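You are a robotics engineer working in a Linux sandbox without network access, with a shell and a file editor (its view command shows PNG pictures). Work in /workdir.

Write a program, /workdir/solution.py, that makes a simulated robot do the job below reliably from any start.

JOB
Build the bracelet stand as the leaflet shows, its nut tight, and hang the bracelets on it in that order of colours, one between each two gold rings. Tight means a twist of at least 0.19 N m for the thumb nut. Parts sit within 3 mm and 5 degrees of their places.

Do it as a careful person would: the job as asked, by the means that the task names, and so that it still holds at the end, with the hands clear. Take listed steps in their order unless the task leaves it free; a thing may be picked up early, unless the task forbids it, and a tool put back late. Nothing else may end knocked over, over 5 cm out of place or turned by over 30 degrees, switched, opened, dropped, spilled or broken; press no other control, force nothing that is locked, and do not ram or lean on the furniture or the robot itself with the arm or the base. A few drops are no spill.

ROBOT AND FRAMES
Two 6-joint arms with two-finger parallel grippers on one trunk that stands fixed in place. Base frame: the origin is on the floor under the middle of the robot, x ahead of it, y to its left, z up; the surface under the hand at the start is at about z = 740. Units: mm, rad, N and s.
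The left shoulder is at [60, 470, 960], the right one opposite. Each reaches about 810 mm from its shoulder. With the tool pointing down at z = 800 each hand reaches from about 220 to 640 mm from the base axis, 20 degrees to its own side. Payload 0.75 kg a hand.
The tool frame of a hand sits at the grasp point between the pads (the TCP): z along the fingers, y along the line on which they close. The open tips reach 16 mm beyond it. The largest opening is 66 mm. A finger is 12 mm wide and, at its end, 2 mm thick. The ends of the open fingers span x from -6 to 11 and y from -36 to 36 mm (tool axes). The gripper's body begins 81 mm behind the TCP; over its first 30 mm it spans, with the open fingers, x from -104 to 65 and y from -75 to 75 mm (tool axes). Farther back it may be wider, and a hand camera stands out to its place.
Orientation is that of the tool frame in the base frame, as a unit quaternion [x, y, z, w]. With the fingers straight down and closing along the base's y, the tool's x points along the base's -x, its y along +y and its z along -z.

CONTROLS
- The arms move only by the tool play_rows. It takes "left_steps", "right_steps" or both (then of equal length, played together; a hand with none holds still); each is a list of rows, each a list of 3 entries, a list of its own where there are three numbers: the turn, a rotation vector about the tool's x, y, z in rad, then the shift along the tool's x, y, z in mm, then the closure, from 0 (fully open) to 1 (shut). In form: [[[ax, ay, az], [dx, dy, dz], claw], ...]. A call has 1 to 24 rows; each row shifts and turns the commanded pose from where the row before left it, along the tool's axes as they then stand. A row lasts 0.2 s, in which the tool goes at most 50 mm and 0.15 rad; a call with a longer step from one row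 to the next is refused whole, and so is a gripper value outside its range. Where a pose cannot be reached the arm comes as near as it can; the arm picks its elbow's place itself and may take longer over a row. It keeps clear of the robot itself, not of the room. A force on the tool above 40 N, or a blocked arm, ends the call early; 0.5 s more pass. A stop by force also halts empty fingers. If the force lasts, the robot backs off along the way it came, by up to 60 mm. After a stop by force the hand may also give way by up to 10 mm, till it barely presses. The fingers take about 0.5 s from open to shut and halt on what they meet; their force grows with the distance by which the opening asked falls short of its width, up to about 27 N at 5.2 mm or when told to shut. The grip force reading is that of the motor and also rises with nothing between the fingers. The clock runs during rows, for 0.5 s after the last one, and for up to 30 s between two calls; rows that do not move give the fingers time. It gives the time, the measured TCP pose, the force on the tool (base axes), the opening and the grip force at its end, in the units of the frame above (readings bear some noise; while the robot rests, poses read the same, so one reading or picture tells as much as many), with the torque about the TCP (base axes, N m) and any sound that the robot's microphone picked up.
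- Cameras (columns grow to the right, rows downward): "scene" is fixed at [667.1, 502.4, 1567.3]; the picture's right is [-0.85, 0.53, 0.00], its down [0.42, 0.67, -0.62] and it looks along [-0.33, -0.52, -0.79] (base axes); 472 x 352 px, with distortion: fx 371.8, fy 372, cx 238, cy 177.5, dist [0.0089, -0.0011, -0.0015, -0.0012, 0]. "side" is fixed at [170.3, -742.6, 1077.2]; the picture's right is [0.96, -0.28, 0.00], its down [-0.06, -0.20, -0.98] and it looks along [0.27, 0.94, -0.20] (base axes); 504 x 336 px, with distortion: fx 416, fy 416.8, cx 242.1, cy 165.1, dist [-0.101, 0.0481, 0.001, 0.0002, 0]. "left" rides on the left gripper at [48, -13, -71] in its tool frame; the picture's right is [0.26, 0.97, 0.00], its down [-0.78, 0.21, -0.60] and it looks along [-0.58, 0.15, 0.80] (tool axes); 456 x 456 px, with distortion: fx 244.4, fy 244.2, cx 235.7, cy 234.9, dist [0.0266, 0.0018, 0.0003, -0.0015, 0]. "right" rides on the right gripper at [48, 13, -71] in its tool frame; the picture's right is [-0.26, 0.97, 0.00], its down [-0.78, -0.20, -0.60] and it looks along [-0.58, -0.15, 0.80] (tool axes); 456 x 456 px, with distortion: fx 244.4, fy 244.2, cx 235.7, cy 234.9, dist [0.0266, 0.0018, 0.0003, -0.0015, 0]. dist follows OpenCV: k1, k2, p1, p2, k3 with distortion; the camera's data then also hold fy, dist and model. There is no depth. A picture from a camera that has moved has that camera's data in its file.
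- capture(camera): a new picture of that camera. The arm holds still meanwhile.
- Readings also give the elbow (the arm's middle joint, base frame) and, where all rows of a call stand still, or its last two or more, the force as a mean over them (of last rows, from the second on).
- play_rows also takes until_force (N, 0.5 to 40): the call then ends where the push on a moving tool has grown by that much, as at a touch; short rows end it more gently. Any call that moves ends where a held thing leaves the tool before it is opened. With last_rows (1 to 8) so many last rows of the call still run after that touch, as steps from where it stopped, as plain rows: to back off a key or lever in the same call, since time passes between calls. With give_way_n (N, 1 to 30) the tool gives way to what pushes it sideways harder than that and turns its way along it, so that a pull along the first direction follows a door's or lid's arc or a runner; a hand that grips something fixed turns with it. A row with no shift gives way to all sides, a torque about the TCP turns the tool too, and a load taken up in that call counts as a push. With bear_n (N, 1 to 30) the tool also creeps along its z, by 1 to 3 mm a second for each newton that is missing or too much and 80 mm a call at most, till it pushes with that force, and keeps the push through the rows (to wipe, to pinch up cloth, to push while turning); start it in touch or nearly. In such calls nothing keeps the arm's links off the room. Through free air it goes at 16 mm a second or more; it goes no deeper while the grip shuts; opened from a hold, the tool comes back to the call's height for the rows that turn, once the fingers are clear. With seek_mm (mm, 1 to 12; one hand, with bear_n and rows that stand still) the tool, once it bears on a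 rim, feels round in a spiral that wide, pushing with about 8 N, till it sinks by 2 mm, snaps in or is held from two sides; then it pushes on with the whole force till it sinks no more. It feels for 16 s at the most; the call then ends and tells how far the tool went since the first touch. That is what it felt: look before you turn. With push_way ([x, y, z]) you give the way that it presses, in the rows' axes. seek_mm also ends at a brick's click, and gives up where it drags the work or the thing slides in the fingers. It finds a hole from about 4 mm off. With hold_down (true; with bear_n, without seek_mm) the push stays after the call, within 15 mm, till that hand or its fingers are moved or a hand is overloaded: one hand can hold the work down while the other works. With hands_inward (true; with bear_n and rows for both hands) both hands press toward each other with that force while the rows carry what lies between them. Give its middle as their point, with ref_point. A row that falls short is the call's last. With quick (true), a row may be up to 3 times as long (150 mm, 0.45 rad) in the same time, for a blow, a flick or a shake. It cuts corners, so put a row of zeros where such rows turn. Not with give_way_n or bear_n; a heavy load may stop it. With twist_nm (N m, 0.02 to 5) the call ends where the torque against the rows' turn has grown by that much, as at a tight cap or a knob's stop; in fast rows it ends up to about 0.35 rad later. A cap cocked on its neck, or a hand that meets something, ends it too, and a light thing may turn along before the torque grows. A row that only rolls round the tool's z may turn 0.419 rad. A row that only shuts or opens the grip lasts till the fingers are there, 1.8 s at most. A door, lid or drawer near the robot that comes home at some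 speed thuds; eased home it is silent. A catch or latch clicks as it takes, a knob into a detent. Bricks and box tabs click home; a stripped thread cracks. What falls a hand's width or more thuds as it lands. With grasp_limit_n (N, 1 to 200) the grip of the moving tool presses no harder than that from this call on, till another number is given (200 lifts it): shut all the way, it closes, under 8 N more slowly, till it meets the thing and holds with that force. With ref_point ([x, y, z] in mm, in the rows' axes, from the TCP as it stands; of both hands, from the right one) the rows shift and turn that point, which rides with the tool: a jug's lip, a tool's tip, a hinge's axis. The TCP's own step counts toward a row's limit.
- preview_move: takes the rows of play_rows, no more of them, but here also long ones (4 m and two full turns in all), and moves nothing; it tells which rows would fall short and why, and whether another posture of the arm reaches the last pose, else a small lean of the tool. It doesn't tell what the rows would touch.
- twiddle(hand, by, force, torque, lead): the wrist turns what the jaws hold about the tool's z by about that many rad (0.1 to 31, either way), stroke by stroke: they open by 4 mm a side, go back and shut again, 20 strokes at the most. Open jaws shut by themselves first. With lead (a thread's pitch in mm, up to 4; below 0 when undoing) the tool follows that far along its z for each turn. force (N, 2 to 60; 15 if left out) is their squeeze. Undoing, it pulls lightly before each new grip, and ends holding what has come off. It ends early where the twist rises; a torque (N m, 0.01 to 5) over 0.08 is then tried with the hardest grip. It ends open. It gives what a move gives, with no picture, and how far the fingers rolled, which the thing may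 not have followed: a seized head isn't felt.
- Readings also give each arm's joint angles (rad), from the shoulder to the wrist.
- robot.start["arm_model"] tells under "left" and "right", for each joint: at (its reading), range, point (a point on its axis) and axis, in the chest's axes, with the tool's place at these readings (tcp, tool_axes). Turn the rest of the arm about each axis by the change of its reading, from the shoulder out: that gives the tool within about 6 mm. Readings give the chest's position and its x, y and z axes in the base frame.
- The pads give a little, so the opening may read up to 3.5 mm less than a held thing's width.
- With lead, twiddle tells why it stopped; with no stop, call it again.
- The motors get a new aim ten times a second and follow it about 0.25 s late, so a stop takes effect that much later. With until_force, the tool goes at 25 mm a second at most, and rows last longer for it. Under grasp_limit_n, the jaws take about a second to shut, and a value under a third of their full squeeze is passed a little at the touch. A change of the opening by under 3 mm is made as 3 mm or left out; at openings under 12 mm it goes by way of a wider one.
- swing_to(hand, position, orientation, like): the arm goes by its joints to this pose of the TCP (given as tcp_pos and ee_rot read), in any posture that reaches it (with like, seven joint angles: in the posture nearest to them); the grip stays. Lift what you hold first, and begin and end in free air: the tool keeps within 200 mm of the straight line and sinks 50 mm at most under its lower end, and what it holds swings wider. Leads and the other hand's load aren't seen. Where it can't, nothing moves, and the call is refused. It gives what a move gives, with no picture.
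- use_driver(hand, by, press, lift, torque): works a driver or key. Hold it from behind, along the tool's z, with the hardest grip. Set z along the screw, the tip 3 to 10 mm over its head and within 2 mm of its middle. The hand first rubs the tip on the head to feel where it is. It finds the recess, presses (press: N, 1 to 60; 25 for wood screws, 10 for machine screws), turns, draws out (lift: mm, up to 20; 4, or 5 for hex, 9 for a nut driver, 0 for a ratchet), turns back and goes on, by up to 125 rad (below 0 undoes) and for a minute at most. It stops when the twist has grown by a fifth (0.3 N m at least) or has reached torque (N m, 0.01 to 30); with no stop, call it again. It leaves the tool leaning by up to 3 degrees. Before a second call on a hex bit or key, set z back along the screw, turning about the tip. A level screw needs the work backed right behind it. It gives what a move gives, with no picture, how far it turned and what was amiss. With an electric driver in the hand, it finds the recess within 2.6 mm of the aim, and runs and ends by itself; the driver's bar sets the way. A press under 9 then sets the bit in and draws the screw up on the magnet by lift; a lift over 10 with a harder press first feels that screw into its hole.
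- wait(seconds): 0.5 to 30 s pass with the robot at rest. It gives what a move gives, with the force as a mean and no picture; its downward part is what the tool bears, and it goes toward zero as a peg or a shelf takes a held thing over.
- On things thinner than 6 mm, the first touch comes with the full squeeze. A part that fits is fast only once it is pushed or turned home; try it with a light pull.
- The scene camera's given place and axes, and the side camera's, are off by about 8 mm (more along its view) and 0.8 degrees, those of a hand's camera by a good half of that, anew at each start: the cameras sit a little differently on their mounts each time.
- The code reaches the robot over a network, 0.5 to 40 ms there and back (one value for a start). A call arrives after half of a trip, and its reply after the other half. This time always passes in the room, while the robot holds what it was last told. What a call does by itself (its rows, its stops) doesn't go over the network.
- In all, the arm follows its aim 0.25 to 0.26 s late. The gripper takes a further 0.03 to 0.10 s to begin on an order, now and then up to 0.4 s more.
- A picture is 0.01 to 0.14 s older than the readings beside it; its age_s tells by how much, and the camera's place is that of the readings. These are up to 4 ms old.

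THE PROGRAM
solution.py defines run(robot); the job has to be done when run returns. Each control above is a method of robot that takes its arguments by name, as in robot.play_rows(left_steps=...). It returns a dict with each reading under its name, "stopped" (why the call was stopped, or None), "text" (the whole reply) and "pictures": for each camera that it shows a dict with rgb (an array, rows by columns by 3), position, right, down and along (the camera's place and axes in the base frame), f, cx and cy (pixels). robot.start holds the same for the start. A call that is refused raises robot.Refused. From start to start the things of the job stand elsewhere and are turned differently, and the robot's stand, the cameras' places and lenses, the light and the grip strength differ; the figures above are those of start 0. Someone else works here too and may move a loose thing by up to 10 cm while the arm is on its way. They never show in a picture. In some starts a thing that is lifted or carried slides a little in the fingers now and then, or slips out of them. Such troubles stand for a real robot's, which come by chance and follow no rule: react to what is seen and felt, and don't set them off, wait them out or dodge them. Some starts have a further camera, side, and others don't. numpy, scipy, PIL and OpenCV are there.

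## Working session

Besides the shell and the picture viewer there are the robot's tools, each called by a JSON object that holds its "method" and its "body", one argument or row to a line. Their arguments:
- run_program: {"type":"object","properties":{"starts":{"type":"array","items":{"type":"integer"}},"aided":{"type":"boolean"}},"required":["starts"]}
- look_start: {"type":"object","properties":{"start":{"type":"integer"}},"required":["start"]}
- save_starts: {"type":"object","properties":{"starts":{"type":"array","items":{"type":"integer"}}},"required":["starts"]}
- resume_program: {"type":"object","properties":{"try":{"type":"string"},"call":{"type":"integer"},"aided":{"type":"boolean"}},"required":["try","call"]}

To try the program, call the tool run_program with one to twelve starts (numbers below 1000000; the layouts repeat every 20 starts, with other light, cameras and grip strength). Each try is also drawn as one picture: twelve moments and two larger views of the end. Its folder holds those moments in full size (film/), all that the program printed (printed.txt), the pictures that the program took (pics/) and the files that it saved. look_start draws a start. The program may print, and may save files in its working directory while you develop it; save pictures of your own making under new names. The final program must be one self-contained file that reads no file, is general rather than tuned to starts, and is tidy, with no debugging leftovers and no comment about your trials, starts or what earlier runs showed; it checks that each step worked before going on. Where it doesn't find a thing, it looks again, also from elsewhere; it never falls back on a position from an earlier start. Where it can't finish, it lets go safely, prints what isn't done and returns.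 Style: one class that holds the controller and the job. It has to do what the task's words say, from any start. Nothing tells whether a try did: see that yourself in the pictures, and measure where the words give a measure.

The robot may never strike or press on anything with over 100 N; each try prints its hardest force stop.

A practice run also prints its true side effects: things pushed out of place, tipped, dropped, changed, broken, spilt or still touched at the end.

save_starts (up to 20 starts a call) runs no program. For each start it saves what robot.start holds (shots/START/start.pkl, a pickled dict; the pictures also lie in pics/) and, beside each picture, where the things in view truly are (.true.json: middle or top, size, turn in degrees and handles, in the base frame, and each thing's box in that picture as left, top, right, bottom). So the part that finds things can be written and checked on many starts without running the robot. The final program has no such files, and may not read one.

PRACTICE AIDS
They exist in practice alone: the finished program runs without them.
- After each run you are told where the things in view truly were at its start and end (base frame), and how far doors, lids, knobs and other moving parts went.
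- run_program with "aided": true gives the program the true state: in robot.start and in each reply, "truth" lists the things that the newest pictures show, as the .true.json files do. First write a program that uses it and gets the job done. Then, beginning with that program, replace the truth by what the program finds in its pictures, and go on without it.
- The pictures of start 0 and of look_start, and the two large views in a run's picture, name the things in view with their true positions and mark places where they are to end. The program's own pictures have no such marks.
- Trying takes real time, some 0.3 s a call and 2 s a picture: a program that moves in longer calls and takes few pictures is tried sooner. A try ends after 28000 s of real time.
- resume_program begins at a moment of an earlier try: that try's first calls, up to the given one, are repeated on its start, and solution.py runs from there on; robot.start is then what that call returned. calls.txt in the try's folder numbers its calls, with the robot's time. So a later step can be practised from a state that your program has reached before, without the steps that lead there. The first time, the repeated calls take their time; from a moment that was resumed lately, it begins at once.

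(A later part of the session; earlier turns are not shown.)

```bash
cd /workdir && sed -n 1600,1960p solution.py
```

```text
    def refit(self, name):
        """Searches the latest picture widely for how a part has swivelled between the fingertips,
        then for how it has rolled. Tells whether it was found."""
        twists, found = [adjoint(inverse(self.value[name]) @ pose(PINCH))[:, 4]], False
        if name in ROLLS:
            twists.append(ROLLS[name])
        for twist in twists:
            doubt = self.leeway(name, 3) + spread(1, 1)
            guesses = [(self.value[name] @ motion(twist * angle), doubt)
                       for angle in np.linspace(-0.75, 0.75, 61)]
            found |= self.discover([self.picture], name, self.parent[name], guesses, 0.45)
        return found

    def inspect(self, name):
        """Takes a closer look at how a small part lies."""
        place = self.where(name)[:3, 3]
        hand = 'left' if self.value[name][1, 3] > -40 else 'right'
        self.park(OTHER[hand])
        if self.view(hand, place + corners(14, 14, (8, 8)), -30 * SIDE[hand], 55, 150, but=(name,)):
            self.look(hand)
            if not self.spot(self.picture, name, reach=40):
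                self.search(name)

    def slot_colour(self, slot):
        """The colour of the bracelet in a slot, as the latest picture shows it, or None."""
        ring = circle(RING_RADIUS, 1, 0, 60)
        pixels = self.shown(self.picture, ring[ring[:, 2] > 5] + slot[:3, 3])
        if len(pixels) < 12:
            return None
        return np.median(pick(self.picture['rgb'], pixels[None])[0], axis=0)

    def survey(self, _):
        """Finds the board and everything on it, and gets to know the arms on the way."""
        for hand in HANDS:
            self.find_fingers(self.capture(hand))
        self.find_base('board', self.site)
        self.site = self.where('board')
        for name, place in ON_BOARD.items():
            self.add(name, pose(place), spread((1, 1, 0.2), (0.3, 0.3, 1)), 'board', SHAPES[name])
        for name, slot in zip(BAYS, SLOTS):
            self.add(name, slot, RACKED, 'board', SHAPES[name])
        for hand in HANDS:
            self.park(hand)
            self.look(hand)
            self.find_fingers(self.picture)
        for name in BAYS:
            self.shapes.pop(name)
        colours = [[] for _ in SLOTS]
        for count, place in enumerate(SURVEY + SECOND_SURVEY):
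            missing = [name for name in GOLDEN if name not in self.shapes]
            if count >= 4 and not missing and all(colours):
                break
            if self.scan(*place):
                self.find_fingers(self.picture)
                for name in missing:
                    self.spot(self.picture, name, least=0.52 if name == 'sleeve' else 0.45)
                for colour, seen in zip(map(self.slot_colour, SLOTS), colours):
                    if colour is not None:
                        seen.append(colour)
        self.site = self.where('board')
        if not all(colours):
            raise RuntimeError('the bracelets cannot all be seen')
        hues = np.array([hue(np.median(seen, axis=0)) for seen in colours])
        misfit = hue_gap(hues[:, None], list(HUES.values()))
        for slot, index in zip(SLOTS, linear_sum_assignment(misfit ** 2)[1]):
            name = list(HUES)[index]
            self.add(name, slot, RACKED, 'board', SHAPES[name])

    # ------------------------------------------------------------ choosing how to hold

    def merit(self, hand, tools, opening, solids):
        """Rates tool poses by the room and the reach that they leave. Below 5 it gets tight."""
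        postures = [joint_angles(hand, tool) for tool in tools]
        if any(q is None for q in postures) or abs(np.diff(postures, axis=0)).max(initial=0) > 3:
            return -np.inf
        worst = 16.
        for tool, q in zip(tools, postures):
            worst = min(worst, 606 - stretch(hand, tool), 2 + 80 * spare_angle(q),
                        *self.gaps(hand, q, solids, opening) * (2.2, 2.2, 1, 1))
            if worst < -2:
                return -np.inf
        slant = np.arccos(-tools[0][2, 2]) / DEG
        awkward = abs(slant - 55) / 15 + abs(postures[0][3:] - EASY_WRIST).sum() / 3
        return worst + 2 * min(worst - 5, 0) - awkward

    def best_turn(self, hand, name, tool, width):
        """How a part held with the tool so is best turned on its course: the merit and the turn."""
        base, solids = self.where(ONTO[name]), self.obstacles(hand, but=(name,), postures=())
        if name in BAYS and abs(tool[1, 2]) > 0.5:
            return -np.inf, None

        def rate(turned):
            tools = [base @ at @ turned @ tool for at in COURSES[name]]
            return self.merit(hand, tools + [behind(tools[-1], 45)], width + 10, solids)

        return max(((rate(turned), turned) for turned in SYMMETRIES[name]), key=itemgetter(0))

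    def best_taking(self, name, at, prospects, lift=45, postures=(), leans=(0,)):
        """The best way to take a part that is at a pose: its merit, the hand and the hold.

        The prospects give each hand's and hold's merit for what comes after. The other arm counts
        only in the postures given. If the tool leans sideways, the part turns as the fingers shut.
        After several mishaps, chance has a say, so that other holds get their turn."""
        best = (-np.inf, None, None)
        for (hand, after), angle in product(prospects.items(), leans):
            solids = self.obstacles(hand, but=(name,), postures=postures)
            lean = pose(PINCH, turn(angle * DEG, 0, 0)) @ pose(-PINCH)
            for (way, prospect), symmetry in product(zip(HOLDS[name], after), SYMMETRIES[name]):
                cost = way.cost + abs(angle) / 4 + 4 * len(self.troubles[1:]) * self.random.random()
                if max(prospect, 16 - DETOUR) - cost > best[0]:
                    tool = at @ symmetry @ way.tool @ lean
                    tools = [tool, behind(tool, 26), behind(tool, 55), raised(tool, lift)]
                    merit = self.merit(hand, tools, way.opening, solids)
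                    merit = max(min(merit, prospect) + merit / 10, merit - DETOUR) - cost
                    if merit > best[0] and self.merit(hand, [tool], way.width, solids) > -np.inf:
                        best = merit, hand, SimpleNamespace(tool=inverse(at) @ tool, lean=lean,
                                                            width=way.width, opening=way.opening)
        return best

    def prospects(self, name, hands=HANDS):
        """For each hand, how well each hold suits a part's course."""
        return {hand: [self.best_turn(hand, name, way.tool, way.width)[0] for way in HOLDS[name]]
                for hand in hands}

    # ------------------------------------------------------------ taking and placing

    def tool_for(self, name, at):
        """The tool pose that brings a held part to a pose."""
        return at @ inverse(self.value[name])

    def course_tool(self, name, turned, planned, at):
        """The tool pose for a pose on a part's course, as long as it is held about as planned."""
        if norm(between(planned, self.value[name])[3:]) > 22 * DEG:
            raise RuntimeError(f'the {name} has turned in the fingers')
        return self.tool_for(name, self.where(ONTO[name]) @ at @ turned)

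    def offset(self, name, at):
        """How far a part's origin is from that of a pose on its course."""
        return self.relative(name, ONTO[name])[0][:3, 3] - at[:3, 3]

    def progress(self, name):
        """The number of the next pose on a part's course, once it is on its mate; else 0."""
        course = COURSES[name][:-1] if name in BAYS else COURSES[name]
        mouth = 2 if name in BAYS else MOUTHS[name][0]
        aside = 12 if name in BAYS else 4 if self.parent[name] in HANDS else 8
        along = unit(course[1][:3, 3] - course[0][:3, 3])
        beyond = self.offset(name, course[mouth])
        if beyond @ along < ENTERED[name] or norm(np.cross(beyond, along)) > aside:
            return 0
        return sum(self.offset(name, at) @ along > 0 for at in course[:-1])

    def watch(self, name, slack=0.5, hands=HANDS):
        """Looks at a part with each hand. If they can see its place, it has to be there."""
        seen = [self.look(hand, name, slack=slack)[name] for hand in hands]
        if False in seen and True not in seen:
            raise lost(name)

    def close_in(self, hand, name, goal, within=1.5):
        """Corrects by sight till the tool is at the pose that the function goal gives. After a few
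        tries it settles for less."""
        for more in (0, 0, 0, 1.5, 2, 3):
            self.look(hand, name)
            if norm(between(self.where(hand), goal())[:3]) < within + more:
                return
            self.move(hand, goal(), step=3)

    def take(self, hand, name, way):
        """Brings the fingers round a part, shuts them and checks that they hold it."""
        def ready(distance=0):
            return behind(self.where(name) @ way.tool, distance)

        self.set_opening(hand, way.opening)
        self.travel(hand, ready(55))
        for distance in (26, 0):
            self.watch(name, 3 if distance else 1, [hand])
            solids = self.obstacles(hand, but=(name,))
            if self.merit(hand, [ready(), ready(26)], way.opening, solids) < -25:
                raise RuntimeError(f'there is no room to take the {name}')
            self.move(hand, ready(distance + 24), ready(distance), step=8 if distance else 5)
        self.close_in(hand, name, ready)
        self.set_opening(hand, 0)
        if not way.width - 5 < self.width(hand) < way.width + 2:
            raise RuntimeError(f'the fingers missed the {name}')
        self.shake_up(hand)
        self.touching[hand] = True
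        self.attach(name, hand)
        self.value[name] = way.lean @ self.value[name]
        self.loosen(name, spread(1, 160 / SHAPES[name].size))
        self.look(hand, name)

    def release(self, hand, name, onto):
        self.attach(name, onto)
        self.set_opening(hand, self.width(hand) + 20)
        self.shake_up(hand)
        self.loosen(name, spread(1, 120 / SHAPES[name].size))

    def withdraw(self, hand):
        """Draws a hand back along its fingers, as far as the joints allow."""
        goals = [behind(self.where(hand), distance) for distance in (45, 35, 25, 15)]
        within = (goal for goal in goals if joint_angles(hand, goal) is not None)
        self.move(hand, next(within, goals[-1]), step=8)

    def pick_up(self, name):
        """Takes a part from where it lies. In a tight spot the hand lifts less, or also leans."""
        at = self.relative(name, 'board')[0]
        if name in GOLDEN and at[2, 3] < 12 and at[2, 2] > 0.7:
            self.inspect(name)
        prospects, options = self.prospects(name), []
        for lift, leans in ((45, [0]), (12, [0]), (12, [10, -10, 20, -20])):
            lift = 0.1 if self.progress(name) else lift
            best = self.best_taking(name, self.where(name), prospects, lift, leans=leans)
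            options.append((*best, lift))
            if best[0] > -DETOUR:
                break
        merit, hand, way, lift = max(options, key=itemgetter(0))
        if merit == -np.inf:
            raise RuntimeError(f'the {name} lies where no hand can take it')
        self.park(OTHER[hand])
        self.take(hand, name, way)
        self.move(hand, raised(self.where(hand), lift), step=5)
        self.look(hand, name, slack=3)

    def hand_over(self, name):
        """Passes a part to the other hand, holding it out so that it can be taken well."""
        giver, taker = self.parent[name], OTHER[self.parent[name]]
        side, prospects, offers = SIDE[giver], self.prospects(name, [taker]), []
        place = self.site[0, 3] - 65, 45 * side, self.site[2, 3] + 288
        for roll, yaw, pitch in product((0, 90, -90, 45, -45, 160), (90, 45), (65, 90, 35)):
            tool = pose(place, tool_axes(-yaw * side, pitch, roll * side))
            q = joint_angles(giver, tool)
            if q is not None and spare_angle(q) > 0.1:
                merit = self.best_taking(name, tool @ self.value[name], prospects, 0, [q])[0]
                offers.append((merit, tool))
                if merit > 4:
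                    break
        self.park(taker)
        self.travel(giver, max(offers, key=itemgetter(0))[1])
        self.look(giver, name, slack=3)
        merit, _, way = self.best_taking(name, self.where(name), prospects, 0, [self.joints(giver)])
        if way is None:
            raise RuntimeError(f'the {name} cannot be handed over')
        self.take(taker, name, way)
        self.set_opening(giver, self.width(giver) + 20)
        self.withdraw(giver)
        self.park(giver)
        self.look(taker, name, slack=3)

    def flattest(self, name):
        """The flattest stance of a held part in which the fingers come from above."""
        stances = [pose(axes=tool_axes(0, pitch) @ self.value[name][:3, :3])
                   for pitch in range(-40, 41)]
        return min(stances, key=lambda at: np.ptp(apply(at, SHAPES[name].points)[:, 2]))

    def free_places(self, name, stances, solids):
        """Random poses of a part on the board, in one of the stances, well clear of the solids."""
        board, points = self.where('board'), SHAPES[name].points
        for x, y, yaw in self.random.uniform(-1, 1, (6000, 3)) * (120, 270, 180):
            at = pose((x, y, 0)) @ spun(yaw) @ self.random.choice(stances)
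            at = board @ raised(at, -apply(at, points)[:, 2].min())
            if gap(apply(raised(at, 17), points), solids) > 16:
                yield at

    def put_down(self, name, stances):
        """Lays a part down in one of the stances, where it can best be taken again for its course.
        Tells whether there is such a place."""
        hand, prospects, board = self.parent[name], self.prospects(name), self.where('board')
        solids, options = self.obstacles(hand, but=(name,), postures=()), []
        for at in self.free_places(name, stances, solids):
            tool = self.tool_for(name, raised(at, 2.5))
            tools = [tool, raised(tool, 30), behind(tool, 45)]
            if self.merit(hand, tools, self.width(hand) + 20, solids) > 2:
                options.append((self.best_taking(name, at, prospects)[0], inverse(board) @ at))
                if options[-1][0] > 7 - len(options) / 8 or len(options) > 150:
                    break
        if not options:
            return False
        rest = max(options, key=itemgetter(0))[1]
        self.travel(hand, self.tool_for(name, board @ raised(rest, 30)))
        for height in (8, 0):
            self.look(hand, name)
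            goal = self.tool_for(name, self.where('board') @ raised(rest, height))
            self.move(hand, goal, step=4, free=height > 0)
        self.release(hand, name, 'board')
        self.withdraw(hand)
        self.look(hand, name, slack=3)
        return True

    def fetch(self, name):
        """Gets a part into a hand that can bring it to its place.

        Gives that hand, and a function that tells the tool's pose for a pose on the course."""
        for least in (3, -4, -8, -8):
            if self.parent[name] not in HANDS:
                self.pick_up(name)
            hand = self.parent[name]
            if self.progress(name):
                now = self.relative(name, ONTO[name])[0]
                angles = [norm(between(spin, now)[3:]) for spin in SYMMETRIES[name]]
                merit, turned = np.inf, SYMMETRIES[name][np.argmin(angles)]
            else:
                tool = inverse(self.value[name])
                merit, turned = self.best_turn(hand, name, tool, self.width(hand))
            if merit > least:
                return hand, partial(self.course_tool, name, turned, self.value[name])
            if name not in GOLDEN or not self.put_down(name, SYMMETRIES[name]):
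                self.hand_over(name)
        raise RuntimeError(f'no hand can bring the {name} to its place')

    # ------------------------------------------------------------ the steps

    def enters(self, hand, name, goal, free):
        """Moves the tool to a pose, unless its part is in its mate. Tells whether it then is."""
        if not self.progress(name):
            self.move(hand, goal, step=3, free=free)
            self.watch(name)
        return self.progress(name)

    def hover(self, hand, name, tool, mouth):
        """Centres a held part just above the mouth of its mate, lifting it off whatever holds it up
        on the way there. Tells whether it has gone in meanwhile."""
        clear = 8
        for tries in range(8):
            for height, free in ((clear, not self.touching[hand]), (3.5, True)):
                if self.enters(hand, name, tool(raised(mouth, height)), free):
                    return True
            *aside, height = self.offset(name, mouth)
            self.touching[hand] = held_up = height > 9
            if not held_up and (norm(aside) < 1.3 or tries > 2):
                return False
            clear = height + 8 if held_up else 8
        raise RuntimeError(f'the {name} is held up')

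    def insert(self, hand, name, tool, mouth):
        """Feels a held part into its mate with light, circling touches. At the mouth they meet.

        As the wrist gives, the part creeps the way the fingers point, so it starts a bit short."""
        def above(height, aside=(0, 0)):
            return tool(pose((*aside, height)) @ mouth)

        aside = -0.6 * above(0)[:2, 2]
        for _ in range(10):
            if self.hover(hand, name, tool, mouth):
                return
            spiral = [above(2.5 - 0.4 * k, aside + 0.12 * k * turn(0, 0, 0.9 * k)[0, :2])
                      for k in range(17)]
            self.trace(hand, spiral + [above(-5, aside)], free=False)
            self.watch(name)
            offset = self.offset(name, mouth)
            if offset[2] < -2 and self.enters(hand, name, above(-5 - ENTERED[name]), False):
                return
            aside = np.clip((aside - offset[:2]) / 2, -2, 2) + self.random.normal(size=2) * 0.3
        raise RuntimeError(f'the {name} does not go in')

    def observe(self, hand, name, tools):
        """Has the free hand watch from the side where a part meets its mate, clear of the poses
        through which the working hand will go."""
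        _, target, widest, dip, distance = MOUTHS[name]
        heading = SIDE[hand] * np.clip(90 + SIDE[hand] * yaw_of(tools[0], 2), 20, widest)
        if not self.view(OTHER[hand], apply(self.where(ONTO[name]), target), heading, dip, distance,
                         but=(name, 'post', 'bar'), others=tools):
            self.park(OTHER[hand])
```

```bash
cd /workdir && sed -n 1960,2300p solution.py
```

```text
            self.park(OTHER[hand])

    def bring(self, name):
        """Fetches a part and starts it onto its mate, while the free hand watches from the side.

        Gives the hand, and the function for the tool's poses."""
        hand, tool = self.fetch(name)
        course, mouth = COURSES[name], MOUTHS[name][0]
        started = self.progress(name)
        if not started:
            self.travel(hand, tool(course[0]))
            self.look(hand, name, slack=3)
        self.observe(hand, name, [tool(at) for at in course[mouth:] + course[:mouth]])
        self.watch(name, slack=3)
        if not started:
            for at in course[1:mouth]:
                self.move(hand, tool(at), step=5)
                self.watch(name)
            self.insert(hand, name, tool, course[mouth])
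        return hand, tool

    def lower(self, name):
        """Takes a part down its course to its seat, and lets it go there."""
        hand, tool = self.bring(name)
        seat = COURSES[name][-1]
        for at in COURSES[name][self.progress(name):-1]:
            self.move(hand, tool(at), step=5, free=False)
            self.watch(name)
        for push in (1, 2, 3, 3):
            self.move(hand, tool(raised(seat, -push)), step=4, free=False)
            self.watch(name)
            if self.offset(name, seat)[2] < 2:
                break
        self.release(hand, name, ONTO[name])
        self.watch(name)
        self.withdraw(hand)
        self.watch(name)

    def seated(self, name):
        return self.parent[name] not in HANDS and norm(self.offset(name, COURSES[name][-1])) < 3.5

    def mount(self, name):
        """Puts the post into the foot, or the sleeve or the bar onto the post."""
        if not self.seated(name):
            self.lower(name)
        if not self.seated(name):
            raise lost(name)
        self.settle(name)

    def settle(self, name):
        """From now on a part is known to be in its seat, but for the play of the joints."""
        rest = COURSES[name][-1]
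        self.add(name, rest, POST_PLAY if name == 'post' else spread(0.4, 1), ONTO[name])
        if name == 'post':
            self.seats = {'post': (rest, POST_PLAY)}
        if name == 'bar':
            lever = adjoint(inverse(rest))
            self.seats = {'bar': (self.seats['post'][0] @ rest, lever @ POST_PLAY @ lever.T),
                          'post': (inverse(rest), spread((0.5, 0.5, 0.1), (0.1, 0.1, 2)))}
            self.attach('sleeve', 'foot')
            self.add('bar', *self.seats['bar'], 'foot')
            self.add('post', *self.seats['post'], 'bar')

    def start_nut(self, name):
        """Sets the nut on its stud and gives it a first turn."""
        hand, tool = self.bring(name)
        tools = [tool(pose((0, 0, 32.5)) @ spun(-70 * share)) for share in self.eased(9)]
        self.trace(hand, tools, free=False)
        self.watch(name)
        self.release(hand, name, 'bar')
        self.withdraw(hand)
        self.watch(name)
        if not self.progress(name):
            raise lost(name)

    def nut_tool(self, yaw, pitch):
        """The tool pose with the fingertips a little past the middle of the nut on its stud."""
        return pose(self.where('nut')[:3, 3]) @ pinching((0, 0, 4), yaw, pitch) @ pose((0, 0, 5.5))

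    def attend_nut(self):
        """Puts the hand that can turn farthest round the nut, and has the other watch.

        Gives that hand, the first and the last yaw of its clockwise stroke, and its pitch."""
        strokes = []
        for hand, pitch in product(HANDS, (50, 56, 62)):
            solids, first = self.obstacles(hand, but=('nut', 'post'), postures=()), None
            for yaw in range(130, -131, -5):
                tools = [self.nut_tool(yaw + 5, pitch), self.nut_tool(yaw, pitch)]
                too_far = any(stretch(hand, tool) > EASY_STRETCH for tool in tools)
                if too_far or self.merit(hand, tools, 44, solids) < 3:
                    first = None
                else:
                    first = yaw + 5 if first is None else first
                    strokes.append((hand, first, yaw, pitch))
        if not strokes:
            raise RuntimeError('no hand can get at the nut')
        hand, first, last, pitch = max(strokes, key=lambda s: min(s[1] - s[2], 115) - s[3] / 2)
        tools = [self.nut_tool(first + (last - first) * share, pitch)
                 for share in (0.5, 0, 0.25, 0.75, 1)]
        self.observe(hand, 'nut', tools)
        self.set_opening(hand, 44)
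        self.travel(hand, behind(tools[0], 40))
        for distance in (20, 0):
            self.watch('nut')
            self.move(hand, behind(self.nut_tool((first + last) / 2, pitch), distance), step=6)
        return hand, first, last, pitch

    def swing(self, hand, yaw, pitch, step=7.5, **options):
        """Turns a hand about the nut, by up to step degrees to a row."""
        along = self.where(hand)[:3, 2]
        now = np.array([np.arctan2(along[1], along[0]), np.arccos(-along[2])]) / DEG
        way = (yaw, pitch) - now
        tools = [self.nut_tool(*now + way * share) for share in self.eased(norm(way) / step)]
        self.trace(hand, tools, **options)

    def grip_nut(self, hand, yaw, pitch):
        """Swings the open fingers round the nut to a yaw, and shuts them."""
        height = max(self.value['nut'][2, 3] - 0.2, NUT_SEAT)
        self.add('nut', pose((0, 0, height)), spread((0.6, 0.6, 0.3), 1), 'bar')
        self.swing(hand, yaw, pitch)
        self.look(OTHER[hand], 'nut', slack=0.5)
        self.close_in(hand, 'nut', lambda: self.nut_tool(yaw, pitch))
        self.set_opening(hand, 0)
        if self.width(hand) < 15:
            raise lost('nut')

    def let_nut_go(self, hand):
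        self.set_opening(hand, 44)
        self.shake_up(hand)

    def stroke(self, hand, first, last, pitch):
        """Grips the nut, turns it and lets it go. Tells whether it withstood a tight twist."""
        self.grip_nut(hand, first, pitch)
        try:
            self.swing(hand, last, pitch, (first - last) / 15, free=False, twist_nm=TIGHT)
        except RuntimeError as stop:
            if 'torque grew' not in str(stop) and 'left the tool' not in str(stop):
                raise
        reached = 'torque grew' in str(self.reading['stopped'])
        self.let_nut_go(hand)
        return reached

    def tighten(self, name):
        """Runs the nut down in long strokes, then turns it in short, slow ones till it has twice
        withstood the twist that is asked for, or the fingers can do no more."""
        if self.parent[name] in HANDS or not self.progress(name):
            self.start_nut(name)
        self.attach(name, 'bar')
        hand, first, last, pitch = self.attend_nut()
        middle, slow, withstood = (first + last) / 2, 0, 0
        for _ in range(3000 // (first - last) + 18):
            down = self.value[name][2, 3] < NUT_SEAT + 0.6
            yaws = np.clip((first, last), middle - 30, middle + 30) if down else (first, last)
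            reached = self.stroke(hand, *yaws, pitch)
            withstood += reached and self.value[name][2, 3] < NUT_SEAT + 1
            slow += down
            if withstood == 2 or slow == 18:
                break
        else:
            raise RuntimeError('the nut does not go down')
        if not withstood:
            print(f'Not done: the fingers slip on the nut before its twist reads {TIGHT} N m.')
        self.withdraw(hand)
        self.loosen('foot', FOOT_PLAY)
        self.look_over()
        if self.askew() > 0.6:
            self.straighten()

    def look_over(self, *names):
        """Looks at the whole stand from both sides. Tells for each what was found."""
        target = apply(self.where('bar'), corners(10, 110, 30))
        for hand in HANDS:
            self.view(hand, target, -45 * SIDE[hand], 25, 260, but=self.shapes)
        return [self.look(hand, *names, slack=2) for hand in HANDS]

    def askew(self):
        """How far the stand leans or is twisted within the play of its joints, as the share of the
        tolerance that this takes up at the outer bays."""
        bays = [(0, y, 0) for y in BAYS.values()]
        shifts = apply(self.value['bar'], bays) - apply(self.seats['bar'][0], bays)
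        return norm(shifts, axis=1).max() / TOLERANCE[0]

    def straighten(self):
        """Takes the stand by its nut and sets it upright and square on its foot."""
        hand, first, last, pitch = self.attend_nut()
        for _ in range(3):
            self.watch('nut')
            if self.askew() < 0.6:
                break
            self.grip_nut(hand, (first + last) / 2, pitch)
            for _ in range(3):
                self.watch('nut')
                if self.askew() > 0.35:
                    upright = self.where('foot') @ self.seats['bar'][0]
                    self.move(hand, upright @ self.relative(hand, 'bar')[0], step=2, free=False)
            self.let_nut_go(hand)
        self.withdraw(hand)

    def misplaced(self, name):
        """How far a bracelet is off the middle of its bay, or off square, in tolerances."""
        skew = np.arccos(min(abs(self.relative(name, 'bar')[0][1, 1]), 1)) / DEG
        return max(np.divide((norm(self.offset(name, COURSES[name][-1])), skew), TOLERANCE))

    def thread(self, name):
        """Leads a bracelet along the bar to its bay, and lets it down there."""
        hand, tool = self.fetch(name)
        course = COURSES[name]
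        started = self.progress(name)
        if not started:
            self.travel(hand, tool(course[0]))
        low = raised(course[-1], 1.5)
        for at in course[max(started, 1):-1] + [low]:
            self.look(hand, name, slack=2)
            self.move(hand, tool(at), step=5)
        self.close_in(hand, name, lambda: tool(low), within=1)
        self.release(hand, name, 'bar')
        self.withdraw(hand)
        seen = self.look(hand, name, slack=3)[name]
        if not seen:
            raise lost(name)
        if norm(self.offset(name, course[-1])) > 8:
            raise RuntimeError(f'the {name} bracelet does not hang in its bay')

    def hang(self, name):
        """Hangs a bracelet in its bay, and takes it again if it is not in the middle of it."""
        for _ in range(3):
            self.thread(name)
            if self.misplaced(name) < 0.75:
                return

    def faults(self):
        """The parts of the finished stand that are out of place."""
        looks = self.look_over(*BAYS)
        for name in BAYS:
            if all(found[name] is False for found in looks):
                raise lost(name)
        errors = {**{name: self.misplaced(name) for name in BAYS}, 'bar': self.askew()}
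        return [name for name, error in errors.items() if error > 0.9]

    def check(self, _):
        """Puts right what has shifted on the finished stand."""
        faults = self.faults()
        for _ in range(2):
            for name in faults:
                if name in BAYS:
                    self.thread(name)
                else:
                    self.straighten()
            faults = faults and self.faults()
        if faults:
            print(f'Not done: these are not quite in their places: {", ".join(faults)}.')

    # ------------------------------------------------------------ seeing it through

    def clear_off(self):
        """Opens the empty hands, draws them back from whatever is near, and parks them."""
        empty = [hand for hand in HANDS if not self.held(hand)]
        for hand in empty:
            self.set_opening(hand, max(self.opening[hand], self.width(hand) + 20))
            if self.room(hand, self.joints(hand), self.obstacles(hand)) < 15:
                with suppress(RuntimeError):
                    self.withdraw(hand)
        for hand in empty:
            with suppress(RuntimeError):
                self.park(hand)

    def recover(self, missing):
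        """Takes stock after a mishap: of what the hands hold, and of the missing thing, if any.

        A part is let go, to be taken afresh, if it gives trouble again while on its mate, or the
        same trouble three times in a row."""
        repeats = [str(trouble) for trouble in self.troubles[-3:]].count(str(self.troubles[-1]))
        self.clear_off()
        for hand in HANDS:
            for name in self.held(hand):
                self.look(hand, name, slack=3)
                self.refit(name)
                if repeats == 3 or len(self.troubles) > 1 and self.progress(name):
                    self.let_go()
                    missing = name
        if missing in ('board', 'foot'):
            self.find_base(missing, self.value[missing])
        elif missing and self.parent[missing] not in HANDS:
            self.search(missing)

    def persist(self, step, name):
        """Tries a step till it has worked, with a new look at things after each mishap."""
        self.troubles = []
        while len(self.troubles) < 8:
            try:
                if self.troubles:
                    self.recover(getattr(self.troubles[-1], 'missing', None))
                for part in self.done + [name]:
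                    if part in COURSES and part not in self.shapes:
                        self.search(part)
                step(name)
                return
            except Exception as trouble:
                print(f'Mishap: {trouble}.')
                self.troubles.append(trouble)
        raise RuntimeError(self.troubles[-1])

    def let_go(self):
        """Empties the hands without dropping anything, and takes them clear."""
        for _, hand in product(range(3), HANDS):
            for name in self.held(hand):
                with suppress(RuntimeError):
                    if self.progress(name):
                        self.release(hand, name, ONTO[name])
                    else:
                        self.clear_off()
                        if not self.put_down(name, SYMMETRIES[name]):
                            self.put_down(name, [self.flattest(name)])
        with suppress(RuntimeError):
            self.clear_off()

    def work(self):
        """Does the job in the leaflet's order."""
        steps = [(self.survey, 'board', 'finding the parts'),
                 (self.mount, 'post', 'putting the post into the foot'),
                 (self.mount, 'sleeve', 'sliding the sleeve down the post'),
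                 (self.mount, 'bar', 'setting the bar on the post'),
                 (self.tighten, 'nut', 'screwing the nut tight'),
                 *[(self.hang, name, f'hanging the {name} bracelet') for name in BAYS],
                 (self.check, 'foot', 'looking the stand over')]
        try:
            for step, name, _ in steps[len(self.done):]:
                self.persist(step, name)
                self.done.append(name)
        except RuntimeError as trouble:
            left = ', '.join(words for _, _, words in steps[len(self.done):])
            print(f'Stopped: {trouble}. Not done: {left}.')
        self.let_go()


def run(robot):
    StandBuilder(robot).work()
```

```bash
cd /workdir && du -sh runs/* | sort -h | tail -40 && df -h /workdir | tail -1
```

```text
12M	runs/075_start87
13M	runs/075_start101
13M	runs/075_start318
14M	runs/052_start66
14M	runs/075_start96
16M	runs/041_start46
16M	runs/051_start66
16M	runs/056_start65
19M	runs/050_start66
19M	runs/053_start55
20M	runs/067_start221
20M	runs/067_start41
22M	runs/065_start200
23M	runs/064_start92
23M	runs/065_start202
23M	runs/065_start203
23M	runs/065_start205
23M	runs/065_start208
23M	runs/065_start209
24M	runs/064_start65
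24M	runs/064_start91
24M	runs/065_start206
24M	runs/065_start207
25M	runs/059_start92
25M	runs/059_start96
25M	runs/065_start204
25M	runs/065_start216
26M	runs/065_start210
26M	runs/069_start241
27M	runs/064_start41
28M	runs/059_start101
28M	runs/064_start17
28M	runs/064_start96
29M	runs/064_start56
29M	runs/065_start201
30M	runs/059_start91
31M	runs/074_start318
35M	runs/064_start101
160M	runs/076_start318
184M	runs/076_start325
/dev/vda        252G  3.7G   78G   5% /
```

{"method": "run_program", "body": {
  "starts": [340,341,342,343,344,345,346,347,348,349,356,358]
}}

```text
start 340: the program ran to its end; ended at 1445 s after 809 calls; force stops 0; side effects: none; picture: runs/077_start340/film.png
truly, at the start (base frame, mm): square post middle [538.0, -175.0, 846.0], turned -90.0 degrees; square sleeve middle [461.0, 324.0, 760.0], turned 131.0 degrees; velvet bar middle [330.0, 35.0, 780.0], turned -90.0 degrees; bead bracelet middle [427.0, 230.0, 792.0], turned -171.0 degrees; bead bracelet middle [427.0, -210.0, 792.0], turned -171.0 degrees; bead bracelet middle [427.0, -110.0, 792.0], turned -171.0 degrees; bead bracelet middle [427.0, 280.0, 792.0], turned -171.0 degrees; bead bracelet middle [427.0, 180.0, 792.0], turned -171.0 degrees; bead bracelet middle [427.0, -160.0, 792.0], turned -171.0 degrees; thumb nut middle [535.0, 260.0, 760.0], turned 90.0 degrees; bracelet board middle [435.0, 35.0, 761.0], turned -90.0 degrees; marble foot middle [495.0, 35.0, 765.0], turned -90.0 degrees; bracelet stand leaflet middle [714.0, -20.0, 873.0], turned -85.0 degrees
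truly, at the end (base frame, mm): square post middle [495.0, 35.0, 850.0], turned -89.0 degrees; square sleeve middle [495.0, 35.0, 786.0], turned 180.0 degrees; velvet bar middle [495.0, 35.0, 913.0], turned -90.0 degrees; bead bracelet middle [496.0, 139.0, 905.0], turned 0.0 degrees; bead bracelet middle [494.0, 108.0, 905.0], turned -179.0 degrees; bead bracelet middle [495.0, 74.0, 905.0], turned -179.0 degrees; bead bracelet middle [495.0, -3.0, 905.0], turned 179.0 degrees; bead bracelet middle [494.0, -36.0, 905.0], turned 179.0 degrees; bead bracelet middle [494.0, -68.0, 905.0], turned -1.0 degrees; thumb nut middle [495.0, 35.0, 941.0], turned 143.0 degrees
Mishap: the bar has slipped out of the fingers.
Mishap: the nut has slipped out of the fingers.

start 341: the program ran to its end; ended at 1382 s after 738 calls; force stops 0; side effects: none; picture: runs/077_start341/film.png
truly, at the start (base frame, mm): square post middle [638.0, -175.0, 846.0], turned -90.0 degrees; square sleeve middle [370.0, 42.0, 748.0], turned 132.0 degrees; velvet bar middle [430.0, 35.0, 780.0], turned -90.0 degrees; bead bracelet middle [527.0, 230.0, 792.0], turned -178.0 degrees; bead bracelet middle [527.0, -210.0, 792.0], turned -178.0 degrees; bead bracelet middle [527.0, -110.0, 792.0], turned -178.0 degrees; bead bracelet middle [527.0, 280.0, 792.0], turned -178.0 degrees; bead bracelet middle [527.0, 180.0, 792.0], turned -178.0 degrees; bead bracelet middle [527.0, -160.0, 792.0], turned -178.0 degrees; thumb nut middle [631.0, 245.0, 760.0], turned -30.0 degrees; bracelet board middle [535.0, 35.0, 761.0], turned -90.0 degrees; marble foot middle [595.0, 35.0, 765.0], turned -90.0 degrees
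truly, at the end (base frame, mm): square post middle [593.0, 35.0, 850.0], turned -95.0 degrees; square sleeve middle [593.0, 35.0, 786.0], turned 175.0 degrees; velvet bar middle [593.0, 35.0, 913.0], turned -94.0 degrees; bead bracelet middle [601.0, 139.0, 905.0], turned -2.0 degrees; bead bracelet middle [599.0, 106.0, 905.0], turned 177.0 degrees; bead bracelet middle [596.0, 73.0, 905.0], turned 176.0 degrees; bead bracelet middle [591.0, -4.0, 905.0], turned 175.0 degrees; bead bracelet middle [588.0, -35.0, 905.0], turned 175.0 degrees; bead bracelet middle [585.0, -69.0, 905.0], turned -6.0 degrees; thumb nut middle [593.0, 35.0, 941.0], turned 23.0 degrees

start 342: the program ran to its end; ended at 1194 s after 691 calls; force stops 0; side effects: none; picture: runs/077_start342/film.png
truly, at the start (base frame, mm): square post middle [538.0, -175.0, 846.0], turned -90.0 degrees; square sleeve middle [390.0, 336.0, 756.0], turned -38.0 degrees; velvet bar middle [330.0, 35.0, 780.0], turned -90.0 degrees; bead bracelet middle [427.0, 230.0, 792.0], turned -173.0 degrees; bead bracelet middle [427.0, -210.0, 792.0], turned -173.0 degrees; bead bracelet middle [427.0, -110.0, 792.0], turned -173.0 degrees; bead bracelet middle [427.0, 280.0, 792.0], turned -173.0 degrees; bead bracelet middle [427.0, 180.0, 792.0], turned -173.0 degrees; bead bracelet middle [427.0, -160.0, 792.0], turned -173.0 degrees; thumb nut middle [550.0, 249.0, 760.0], turned 124.0 degrees; bracelet board middle [435.0, 35.0, 761.0], turned -90.0 degrees; marble foot middle [495.0, 35.0, 765.0], turned -90.0 degrees; bracelet stand leaflet middle [721.0, -33.0, 873.0], turned -82.0 degrees
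truly, at the end (base frame, mm): square post middle [495.0, 35.0, 850.0], turned -90.0 degrees; square sleeve middle [495.0, 35.0, 786.0], turned -91.0 degrees; velvet bar middle [495.0, 35.0, 913.0], turned -90.0 degrees; bead bracelet middle [496.0, 140.0, 905.0], turned 1.0 degrees; bead bracelet middle [495.0, 106.0, 905.0], turned -179.0 degrees; bead bracelet middle [496.0, 74.0, 905.0], turned -179.0 degrees; bead bracelet middle [495.0, -3.0, 905.0], turned 179.0 degrees; bead bracelet middle [494.0, -36.0, 905.0], turned 179.0 degrees; bead bracelet middle [495.0, -69.0, 905.0], turned -2.0 degrees; thumb nut middle [495.0, 35.0, 941.0], turned 158.0 degrees; oil vial middle [445.0, -645.0, 774.0], turned -90.0 degrees

start 343: the program ran to its end; ended at 1276 s after 706 calls; force stops 0; side effects: none; picture: runs/077_start343/film.png
truly, at the start (base frame, mm): square post middle [538.0, -175.0, 846.0], turned -90.0 degrees; square sleeve middle [521.0, 312.0, 760.0], turned 178.0 degrees; velvet bar middle [330.0, 35.0, 780.0], turned -90.0 degrees; bead bracelet middle [427.0, 230.0, 792.0], turned -172.0 degrees; bead bracelet middle [427.0, -210.0, 792.0], turned -172.0 degrees; bead bracelet middle [427.0, -110.0, 792.0], turned -172.0 degrees; bead bracelet middle [427.0, 280.0, 792.0], turned -172.0 degrees; bead bracelet middle [427.0, 180.0, 792.0], turned -172.0 degrees; bead bracelet middle [427.0, -160.0, 792.0], turned -172.0 degrees; thumb nut middle [535.0, 260.0, 760.0], turned 90.0 degrees; bracelet board middle [435.0, 35.0, 761.0], turned -90.0 degrees; marble foot middle [495.0, 35.0, 765.0], turned -90.0 degrees; bracelet stand leaflet middle [712.0, -48.0, 873.0], turned -84.0 degrees
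truly, at the end (base frame, mm): square post middle [495.0, 35.0, 850.0], turned -91.0 degrees; square sleeve middle [495.0, 35.0, 786.0], turned -91.0 degrees; velvet bar middle [495.0, 35.0, 913.0], turned -91.0 degrees; bead bracelet middle [497.0, 138.0, 905.0], turned -1.0 degrees; bead bracelet middle [496.0, 105.0, 905.0], turned -180.0 degrees; bead bracelet middle [496.0, 74.0, 905.0], turned -179.0 degrees; bead bracelet middle [494.0, -4.0, 905.0], turned 178.0 degrees; bead bracelet middle [494.0, -37.0, 905.0], turned 178.0 degrees; bead bracelet middle [493.0, -68.0, 905.0], turned -3.0 degrees; thumb nut middle [495.0, 35.0, 941.0], turned 144.0 degrees; oil vial middle [445.0, -645.0, 774.0], turned -90.0 degrees

start 344: the program ran to its end; ended at 1226 s after 737 calls; force stops 0; side effects: none; picture: runs/077_start344/film.png
truly, at the start (base frame, mm): square post middle [538.0, -175.0, 846.0], turned -90.0 degrees; square sleeve middle [600.0, 329.0, 748.0], turned -50.0 degrees; velvet bar middle [330.0, 35.0, 780.0], turned -90.0 degrees; bead bracelet middle [427.0, 230.0, 792.0], turned -178.0 degrees; bead bracelet middle [427.0, -210.0, 792.0], turned -178.0 degrees; bead bracelet middle [427.0, -110.0, 792.0], turned -178.0 degrees; bead bracelet middle [427.0, 280.0, 792.0], turned -178.0 degrees; bead bracelet middle [427.0, 180.0, 792.0], turned -178.0 degrees; bead bracelet middle [427.0, -160.0, 792.0], turned -178.0 degrees; thumb nut middle [527.0, 241.0, 760.0], turned -166.0 degrees; bracelet board middle [435.0, 35.0, 761.0], turned -90.0 degrees; marble foot middle [495.0, 35.0, 765.0], turned -90.0 degrees; bracelet stand leaflet middle [733.0, 8.0, 873.0], turned -101.0 degrees
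truly, at the end (base frame, mm): square post middle [495.0, 35.0, 850.0], turned -91.0 degrees; square sleeve middle [495.0, 35.0, 786.0], turned -91.0 degrees; velvet bar middle [495.0, 35.0, 913.0], turned -89.0 degrees; bead bracelet middle [493.0, 140.0, 905.0], turned 2.0 degrees; bead bracelet middle [494.0, 106.0, 905.0], turned -178.0 degrees; bead bracelet middle [494.0, 75.0, 905.0], turned -179.0 degrees; bead bracelet middle [496.0, -4.0, 905.0], turned 180.0 degrees; bead bracelet middle [496.0, -36.0, 905.0], turned 180.0 degrees; bead bracelet middle [497.0, -69.0, 905.0], turned 0.0 degrees; thumb nut middle [495.0, 35.0, 941.0], turned -112.0 degrees; oil vial middle [445.0, -645.0, 774.0], turned -90.0 degrees

start 345: the program ran to its end; ended at 1300 s after 769 calls; force stops 0; side effects: none; picture: runs/077_start345/film.png
truly, at the start (base frame, mm): square post middle [638.0, -175.0, 846.0], turned -90.0 degrees; square sleeve middle [564.0, 356.0, 748.0], turned 64.0 degrees; velvet bar middle [430.0, 35.0, 780.0], turned -90.0 degrees; bead bracelet middle [527.0, 230.0, 792.0], turned -178.0 degrees; bead bracelet middle [527.0, -210.0, 792.0], turned -178.0 degrees; bead bracelet middle [527.0, -110.0, 792.0], turned -178.0 degrees; bead bracelet middle [527.0, 280.0, 792.0], turned -178.0 degrees; bead bracelet middle [527.0, 180.0, 792.0], turned -178.0 degrees; bead bracelet middle [527.0, -160.0, 792.0], turned -178.0 degrees; thumb nut middle [635.0, 260.0, 760.0], turned 90.0 degrees; bracelet board middle [535.0, 35.0, 761.0], turned -90.0 degrees; marble foot middle [595.0, 35.0, 765.0], turned -90.0 degrees
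truly, at the end (base frame, mm): square post middle [595.0, 35.0, 850.0], turned -91.0 degrees; square sleeve middle [595.0, 35.0, 786.0], turned 89.0 degrees; velvet bar middle [595.0, 35.0, 913.0], turned -91.0 degrees; bead bracelet middle [596.0, 140.0, 905.0], turned 1.0 degrees; bead bracelet middle [596.0, 107.0, 905.0], turned -180.0 degrees; bead bracelet middle [596.0, 75.0, 905.0], turned -179.0 degrees; bead bracelet middle [594.0, -4.0, 905.0], turned 179.0 degrees; bead bracelet middle [594.0, -36.0, 905.0], turned 179.0 degrees; bead bracelet middle [593.0, -69.0, 905.0], turned -3.0 degrees; thumb nut middle [595.0, 35.0, 941.0], turned 154.0 degrees

start 346: the program ran to its end; ended at 1166 s after 675 calls; force stops 0; side effects: none; picture: runs/077_start346/film.png
truly, at the start (base frame, mm): square post middle [538.0, -125.0, 846.0], turned -90.0 degrees; square sleeve middle [586.0, -31.0, 755.0], turned -93.0 degrees; velvet bar middle [330.0, 85.0, 780.0], turned -90.0 degrees; bead bracelet middle [427.0, 280.0, 792.0], turned 179.0 degrees; bead bracelet middle [427.0, -160.0, 792.0], turned 179.0 degrees; bead bracelet middle [427.0, -60.0, 792.0], turned 179.0 degrees; bead bracelet middle [427.0, 330.0, 792.0], turned 179.0 degrees; bead bracelet middle [427.0, 230.0, 792.0], turned 179.0 degrees; bead bracelet middle [427.0, -110.0, 792.0], turned 179.0 degrees; thumb nut middle [535.0, 310.0, 760.0], turned 90.0 degrees; bracelet board middle [435.0, 85.0, 761.0], turned -90.0 degrees; marble foot middle [495.0, 85.0, 765.0], turned -90.0 degrees
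truly, at the end (base frame, mm): square post middle [495.0, 85.0, 850.0], turned 0.0 degrees; square sleeve middle [495.0, 85.0, 786.0], turned -91.0 degrees; velvet bar middle [495.0, 85.0, 913.0], turned -91.0 degrees; bead bracelet middle [497.0, 188.0, 905.0], turned 0.0 degrees; bead bracelet middle [496.0, 157.0, 905.0], turned -180.0 degrees; bead bracelet middle [496.0, 124.0, 905.0], turned 0.0 degrees; bead bracelet middle [495.0, 46.0, 905.0], turned -1.0 degrees; bead bracelet middle [495.0, 14.0, 905.0], turned -1.0 degrees; bead bracelet middle [494.0, -18.0, 905.0], turned -2.0 degrees; thumb nut middle [495.0, 85.0, 941.0], turned 117.0 degrees; oil vial middle [445.0, -595.0, 774.0], turned -90.0 degrees; bracelet board middle [435.0, 85.0, 761.0], turned -90.0 degrees; polish bottle middle [545.0, -560.0, 781.0], turned -90.0 degrees; marble foot middle [495.0, 85.0, 765.0], turned -90.0 degrees

start 347: the program ran to its end; ended at 1363 s after 746 calls; force stops 0; side effects: none; picture: runs/077_start347/film.png
truly, at the start (base frame, mm): square post middle [588.0, -125.0, 846.0], turned -90.0 degrees; square sleeve middle [634.0, 311.0, 756.0], turned -90.0 degrees; velvet bar middle [380.0, 85.0, 780.0], turned -90.0 degrees; bead bracelet middle [477.0, 280.0, 792.0], turned -173.0 degrees; bead bracelet middle [477.0, -160.0, 792.0], turned -173.0 degrees; bead bracelet middle [477.0, -60.0, 792.0], turned -173.0 degrees; bead bracelet middle [477.0, 330.0, 792.0], turned -173.0 degrees; bead bracelet middle [477.0, 230.0, 792.0], turned -173.0 degrees; bead bracelet middle [477.0, -110.0, 792.0], turned -173.0 degrees; thumb nut middle [578.0, 330.0, 760.0], turned 36.0 degrees; bracelet board middle [485.0, 85.0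, 761.0], turned -90.0 degrees; marble foot middle [545.0, 85.0, 765.0], turned -90.0 degrees
truly, at the end (base frame, mm): square post middle [545.0, 85.0, 850.0], turned -90.0 degrees; square sleeve middle [545.0, 85.0, 786.0], turned -91.0 degrees; velvet bar middle [545.0, 85.0, 913.0], turned -90.0 degrees; bead bracelet middle [545.0, 188.0, 905.0], turned 1.0 degrees; bead bracelet middle [545.0, 155.0, 905.0], turned -180.0 degrees; bead bracelet middle [545.0, 123.0, 905.0], turned 0.0 degrees; bead bracelet middle [545.0, 46.0, 905.0], turned 179.0 degrees; bead bracelet middle [545.0, 14.0, 905.0], turned 179.0 degrees; bead bracelet middle [545.0, -19.0, 905.0], turned -1.0 degrees; thumb nut middle [545.0, 85.0, 941.0], turned 65.0 degrees; oil vial middle [495.0, -595.0, 774.0], turned -90.0 degrees; bracelet board middle [485.0, 85.0, 761.0], turned -90.0 degrees

start 348: the program ran to its end; ended at 1355 s after 802 calls; force stops 0; side effects: none; picture: runs/077_start348/film.png
truly, at the start (base frame, mm): square post middle [538.0, -175.0, 846.0], turned -90.0 degrees; square sleeve middle [576.0, 343.0, 754.0], turned 151.0 degrees; velvet bar middle [330.0, 35.0, 780.0], turned -90.0 degrees; bead bracelet middle [427.0, 230.0, 792.0], turned -174.0 degrees; bead bracelet middle [427.0, -210.0, 792.0], turned -174.0 degrees; bead bracelet middle [427.0, -110.0, 792.0], turned -174.0 degrees; bead bracelet middle [427.0, 280.0, 792.0], turned -174.0 degrees; bead bracelet middle [427.0, 180.0, 792.0], turned -174.0 degrees; bead bracelet middle [427.0, -160.0, 792.0], turned -174.0 degrees; thumb nut middle [535.0, 260.0, 760.0], turned 90.0 degrees; bracelet board middle [435.0, 35.0, 761.0], turned -90.0 degrees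; marble foot middle [495.0, 35.0, 765.0], turned -90.0 degrees; bracelet stand leaflet middle [731.0, 43.0, 873.0], turned -95.0 degrees
truly, at the end (base frame, mm): square post middle [495.0, 35.0, 850.0], turned -90.0 degrees; square sleeve middle [495.0, 35.0, 786.0], turned 88.0 degrees; velvet bar middle [495.0, 35.0, 913.0], turned -91.0 degrees; bead bracelet middle [496.0, 139.0, 905.0], turned 0.0 degrees; bead bracelet middle [495.0, 107.0, 905.0], turned -179.0 degrees; bead bracelet middle [496.0, 74.0, 905.0], turned -180.0 degrees; bead bracelet middle [495.0, -4.0, 905.0], turned 179.0 degrees; bead bracelet middle [495.0, -36.0, 905.0], turned 179.0 degrees; bead bracelet middle [495.0, -70.0, 905.0], turned -2.0 degrees; thumb nut middle [495.0, 35.0, 941.0], turned 109.0 degrees

start 349: the program ran to its end; ended at 1464 s after 837 calls; force stops 0; side effects: none; picture: runs/077_start349/film.png
truly, at the start (base frame, mm): square post middle [588.0, -175.0, 846.0], turned -90.0 degrees; square sleeve middle [463.0, 138.0, 760.0], turned 78.0 degrees; velvet bar middle [380.0, 35.0, 780.0], turned -90.0 degrees; bead bracelet middle [477.0, 230.0, 792.0], turned -175.0 degrees; bead bracelet middle [477.0, -210.0, 792.0], turned -175.0 degrees; bead bracelet middle [477.0, -110.0, 792.0], turned -175.0 degrees; bead bracelet middle [477.0, 280.0, 792.0], turned -175.0 degrees; bead bracelet middle [477.0, 180.0, 792.0], turned -175.0 degrees; bead bracelet middle [477.0, -160.0, 792.0], turned -175.0 degrees; thumb nut middle [572.0, 267.0, 760.0], turned -85.0 degrees; bracelet board middle [485.0, 35.0, 761.0], turned -90.0 degrees; marble foot middle [545.0, 35.0, 765.0], turned -90.0 degrees
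truly, at the end (base frame, mm): square post middle [544.0, 35.0, 850.0], turned -90.0 degrees; square sleeve middle [544.0, 35.0, 786.0], turned -1.0 degrees; velvet bar middle [544.0, 35.0, 913.0], turned -90.0 degrees; bead bracelet middle [545.0, 139.0, 905.0], turned 1.0 degrees; bead bracelet middle [544.0, 106.0, 905.0], turned -180.0 degrees; bead bracelet middle [545.0, 75.0, 905.0], turned -180.0 degrees; bead bracelet middle [544.0, -3.0, 905.0], turned 179.0 degrees; bead bracelet middle [544.0, -36.0, 905.0], turned 179.0 degrees; bead bracelet middle [544.0, -68.0, 905.0], turned 0.0 degrees; thumb nut middle [544.0, 35.0, 941.0], turned -40.0 degrees

start 356: the program ran to its end; ended at 1662 s after 908 calls; force stops 0; side effects: none; picture: runs/077_start356/film.png
truly, at the start (base frame, mm): square post middle [638.0, -175.0, 846.0], turned -90.0 degrees; square sleeve middle [371.0, 32.0, 748.0], turned 61.0 degrees; velvet bar middle [430.0, 35.0, 780.0], turned -90.0 degrees; bead bracelet middle [527.0, 230.0, 792.0], turned -178.0 degrees; bead bracelet middle [527.0, -210.0, 792.0], turned -178.0 degrees; bead bracelet middle [527.0, -110.0, 792.0], turned -178.0 degrees; bead bracelet middle [527.0, 280.0, 792.0], turned -178.0 degrees; bead bracelet middle [527.0, 180.0, 792.0], turned -178.0 degrees; bead bracelet middle [527.0, -160.0, 792.0], turned -178.0 degrees; thumb nut middle [635.0, 260.0, 760.0], turned 90.0 degrees; bracelet board middle [535.0, 35.0, 761.0], turned -90.0 degrees; marble foot middle [595.0, 35.0, 765.0], turned -90.0 degrees
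truly, at the end (base frame, mm): square post middle [595.0, 35.0, 850.0], turned -91.0 degrees; square sleeve middle [594.0, 35.0, 786.0], turned 89.0 degrees; velvet bar middle [595.0, 35.0, 913.0], turned -90.0 degrees; bead bracelet middle [594.0, 140.0, 905.0], turned 1.0 degrees; bead bracelet middle [595.0, 106.0, 905.0], turned -180.0 degrees; bead bracelet middle [595.0, 74.0, 905.0], turned -179.0 degrees; bead bracelet middle [595.0, -3.0, 905.0], turned 179.0 degrees; bead bracelet middle [595.0, -36.0, 905.0], turned 179.0 degrees; bead bracelet middle [595.0, -68.0, 905.0], turned -1.0 degrees; thumb nut middle [595.0, 35.0, 941.0], turned 118.0 degrees

start 358: the program ran to its end; ended at 1201 s after 681 calls; force stops 0; side effects: none; picture: runs/077_start358/film.png
truly, at the start (base frame, mm): square post middle [538.0, -125.0, 846.0], turned -90.0 degrees; square sleeve middle [533.0, 256.0, 760.0], turned -105.0 degrees; velvet bar middle [330.0, 85.0, 780.0], turned -90.0 degrees; bead bracelet middle [427.0, 280.0, 792.0], turned -174.0 degrees; bead bracelet middle [427.0, -160.0, 792.0], turned -174.0 degrees; bead bracelet middle [427.0, -60.0, 792.0], turned -174.0 degrees; bead bracelet middle [427.0, 330.0, 792.0], turned -174.0 degrees; bead bracelet middle [427.0, 230.0, 792.0], turned -174.0 degrees; bead bracelet middle [427.0, -110.0, 792.0], turned -174.0 degrees; thumb nut middle [535.0, 310.0, 760.0], turned 90.0 degrees; bracelet board middle [435.0, 85.0, 761.0], turned -90.0 degrees; marble foot middle [495.0, 85.0, 765.0], turned -90.0 degrees; bracelet stand leaflet middle [723.0, 102.0, 873.0], turned -98.0 degrees
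truly, at the end (base frame, mm): square post middle [495.0, 85.0, 850.0], turned 0.0 degrees; square sleeve middle [495.0, 85.0, 786.0], turned -91.0 degrees; velvet bar middle [495.0, 85.0, 913.0], turned -90.0 degrees; bead bracelet middle [495.0, 188.0, 905.0], turned 0.0 degrees; bead bracelet middle [495.0, 155.0, 905.0], turned -180.0 degrees; bead bracelet middle [496.0, 124.0, 905.0], turned 1.0 degrees; bead bracelet middle [496.0, 46.0, 905.0], turned 0.0 degrees; bead bracelet middle [496.0, 14.0, 905.0], turned 0.0 degrees; bead bracelet middle [495.0, -19.0, 905.0], turned -1.0 degrees; thumb nut middle [495.0, 85.0, 941.0], turned 121.0 degrees; oil vial middle [445.0, -595.0, 774.0], turned -90.0 degrees; bracelet board middle [435.0, 85.0, 761.0], turned -90.0 degrees; polish bottle middle [545.0, -560.0, 781.0], turned -90.0 degrees; marble foot middle [495.0, 85.0, 765.0], turned -90.0 degrees
```

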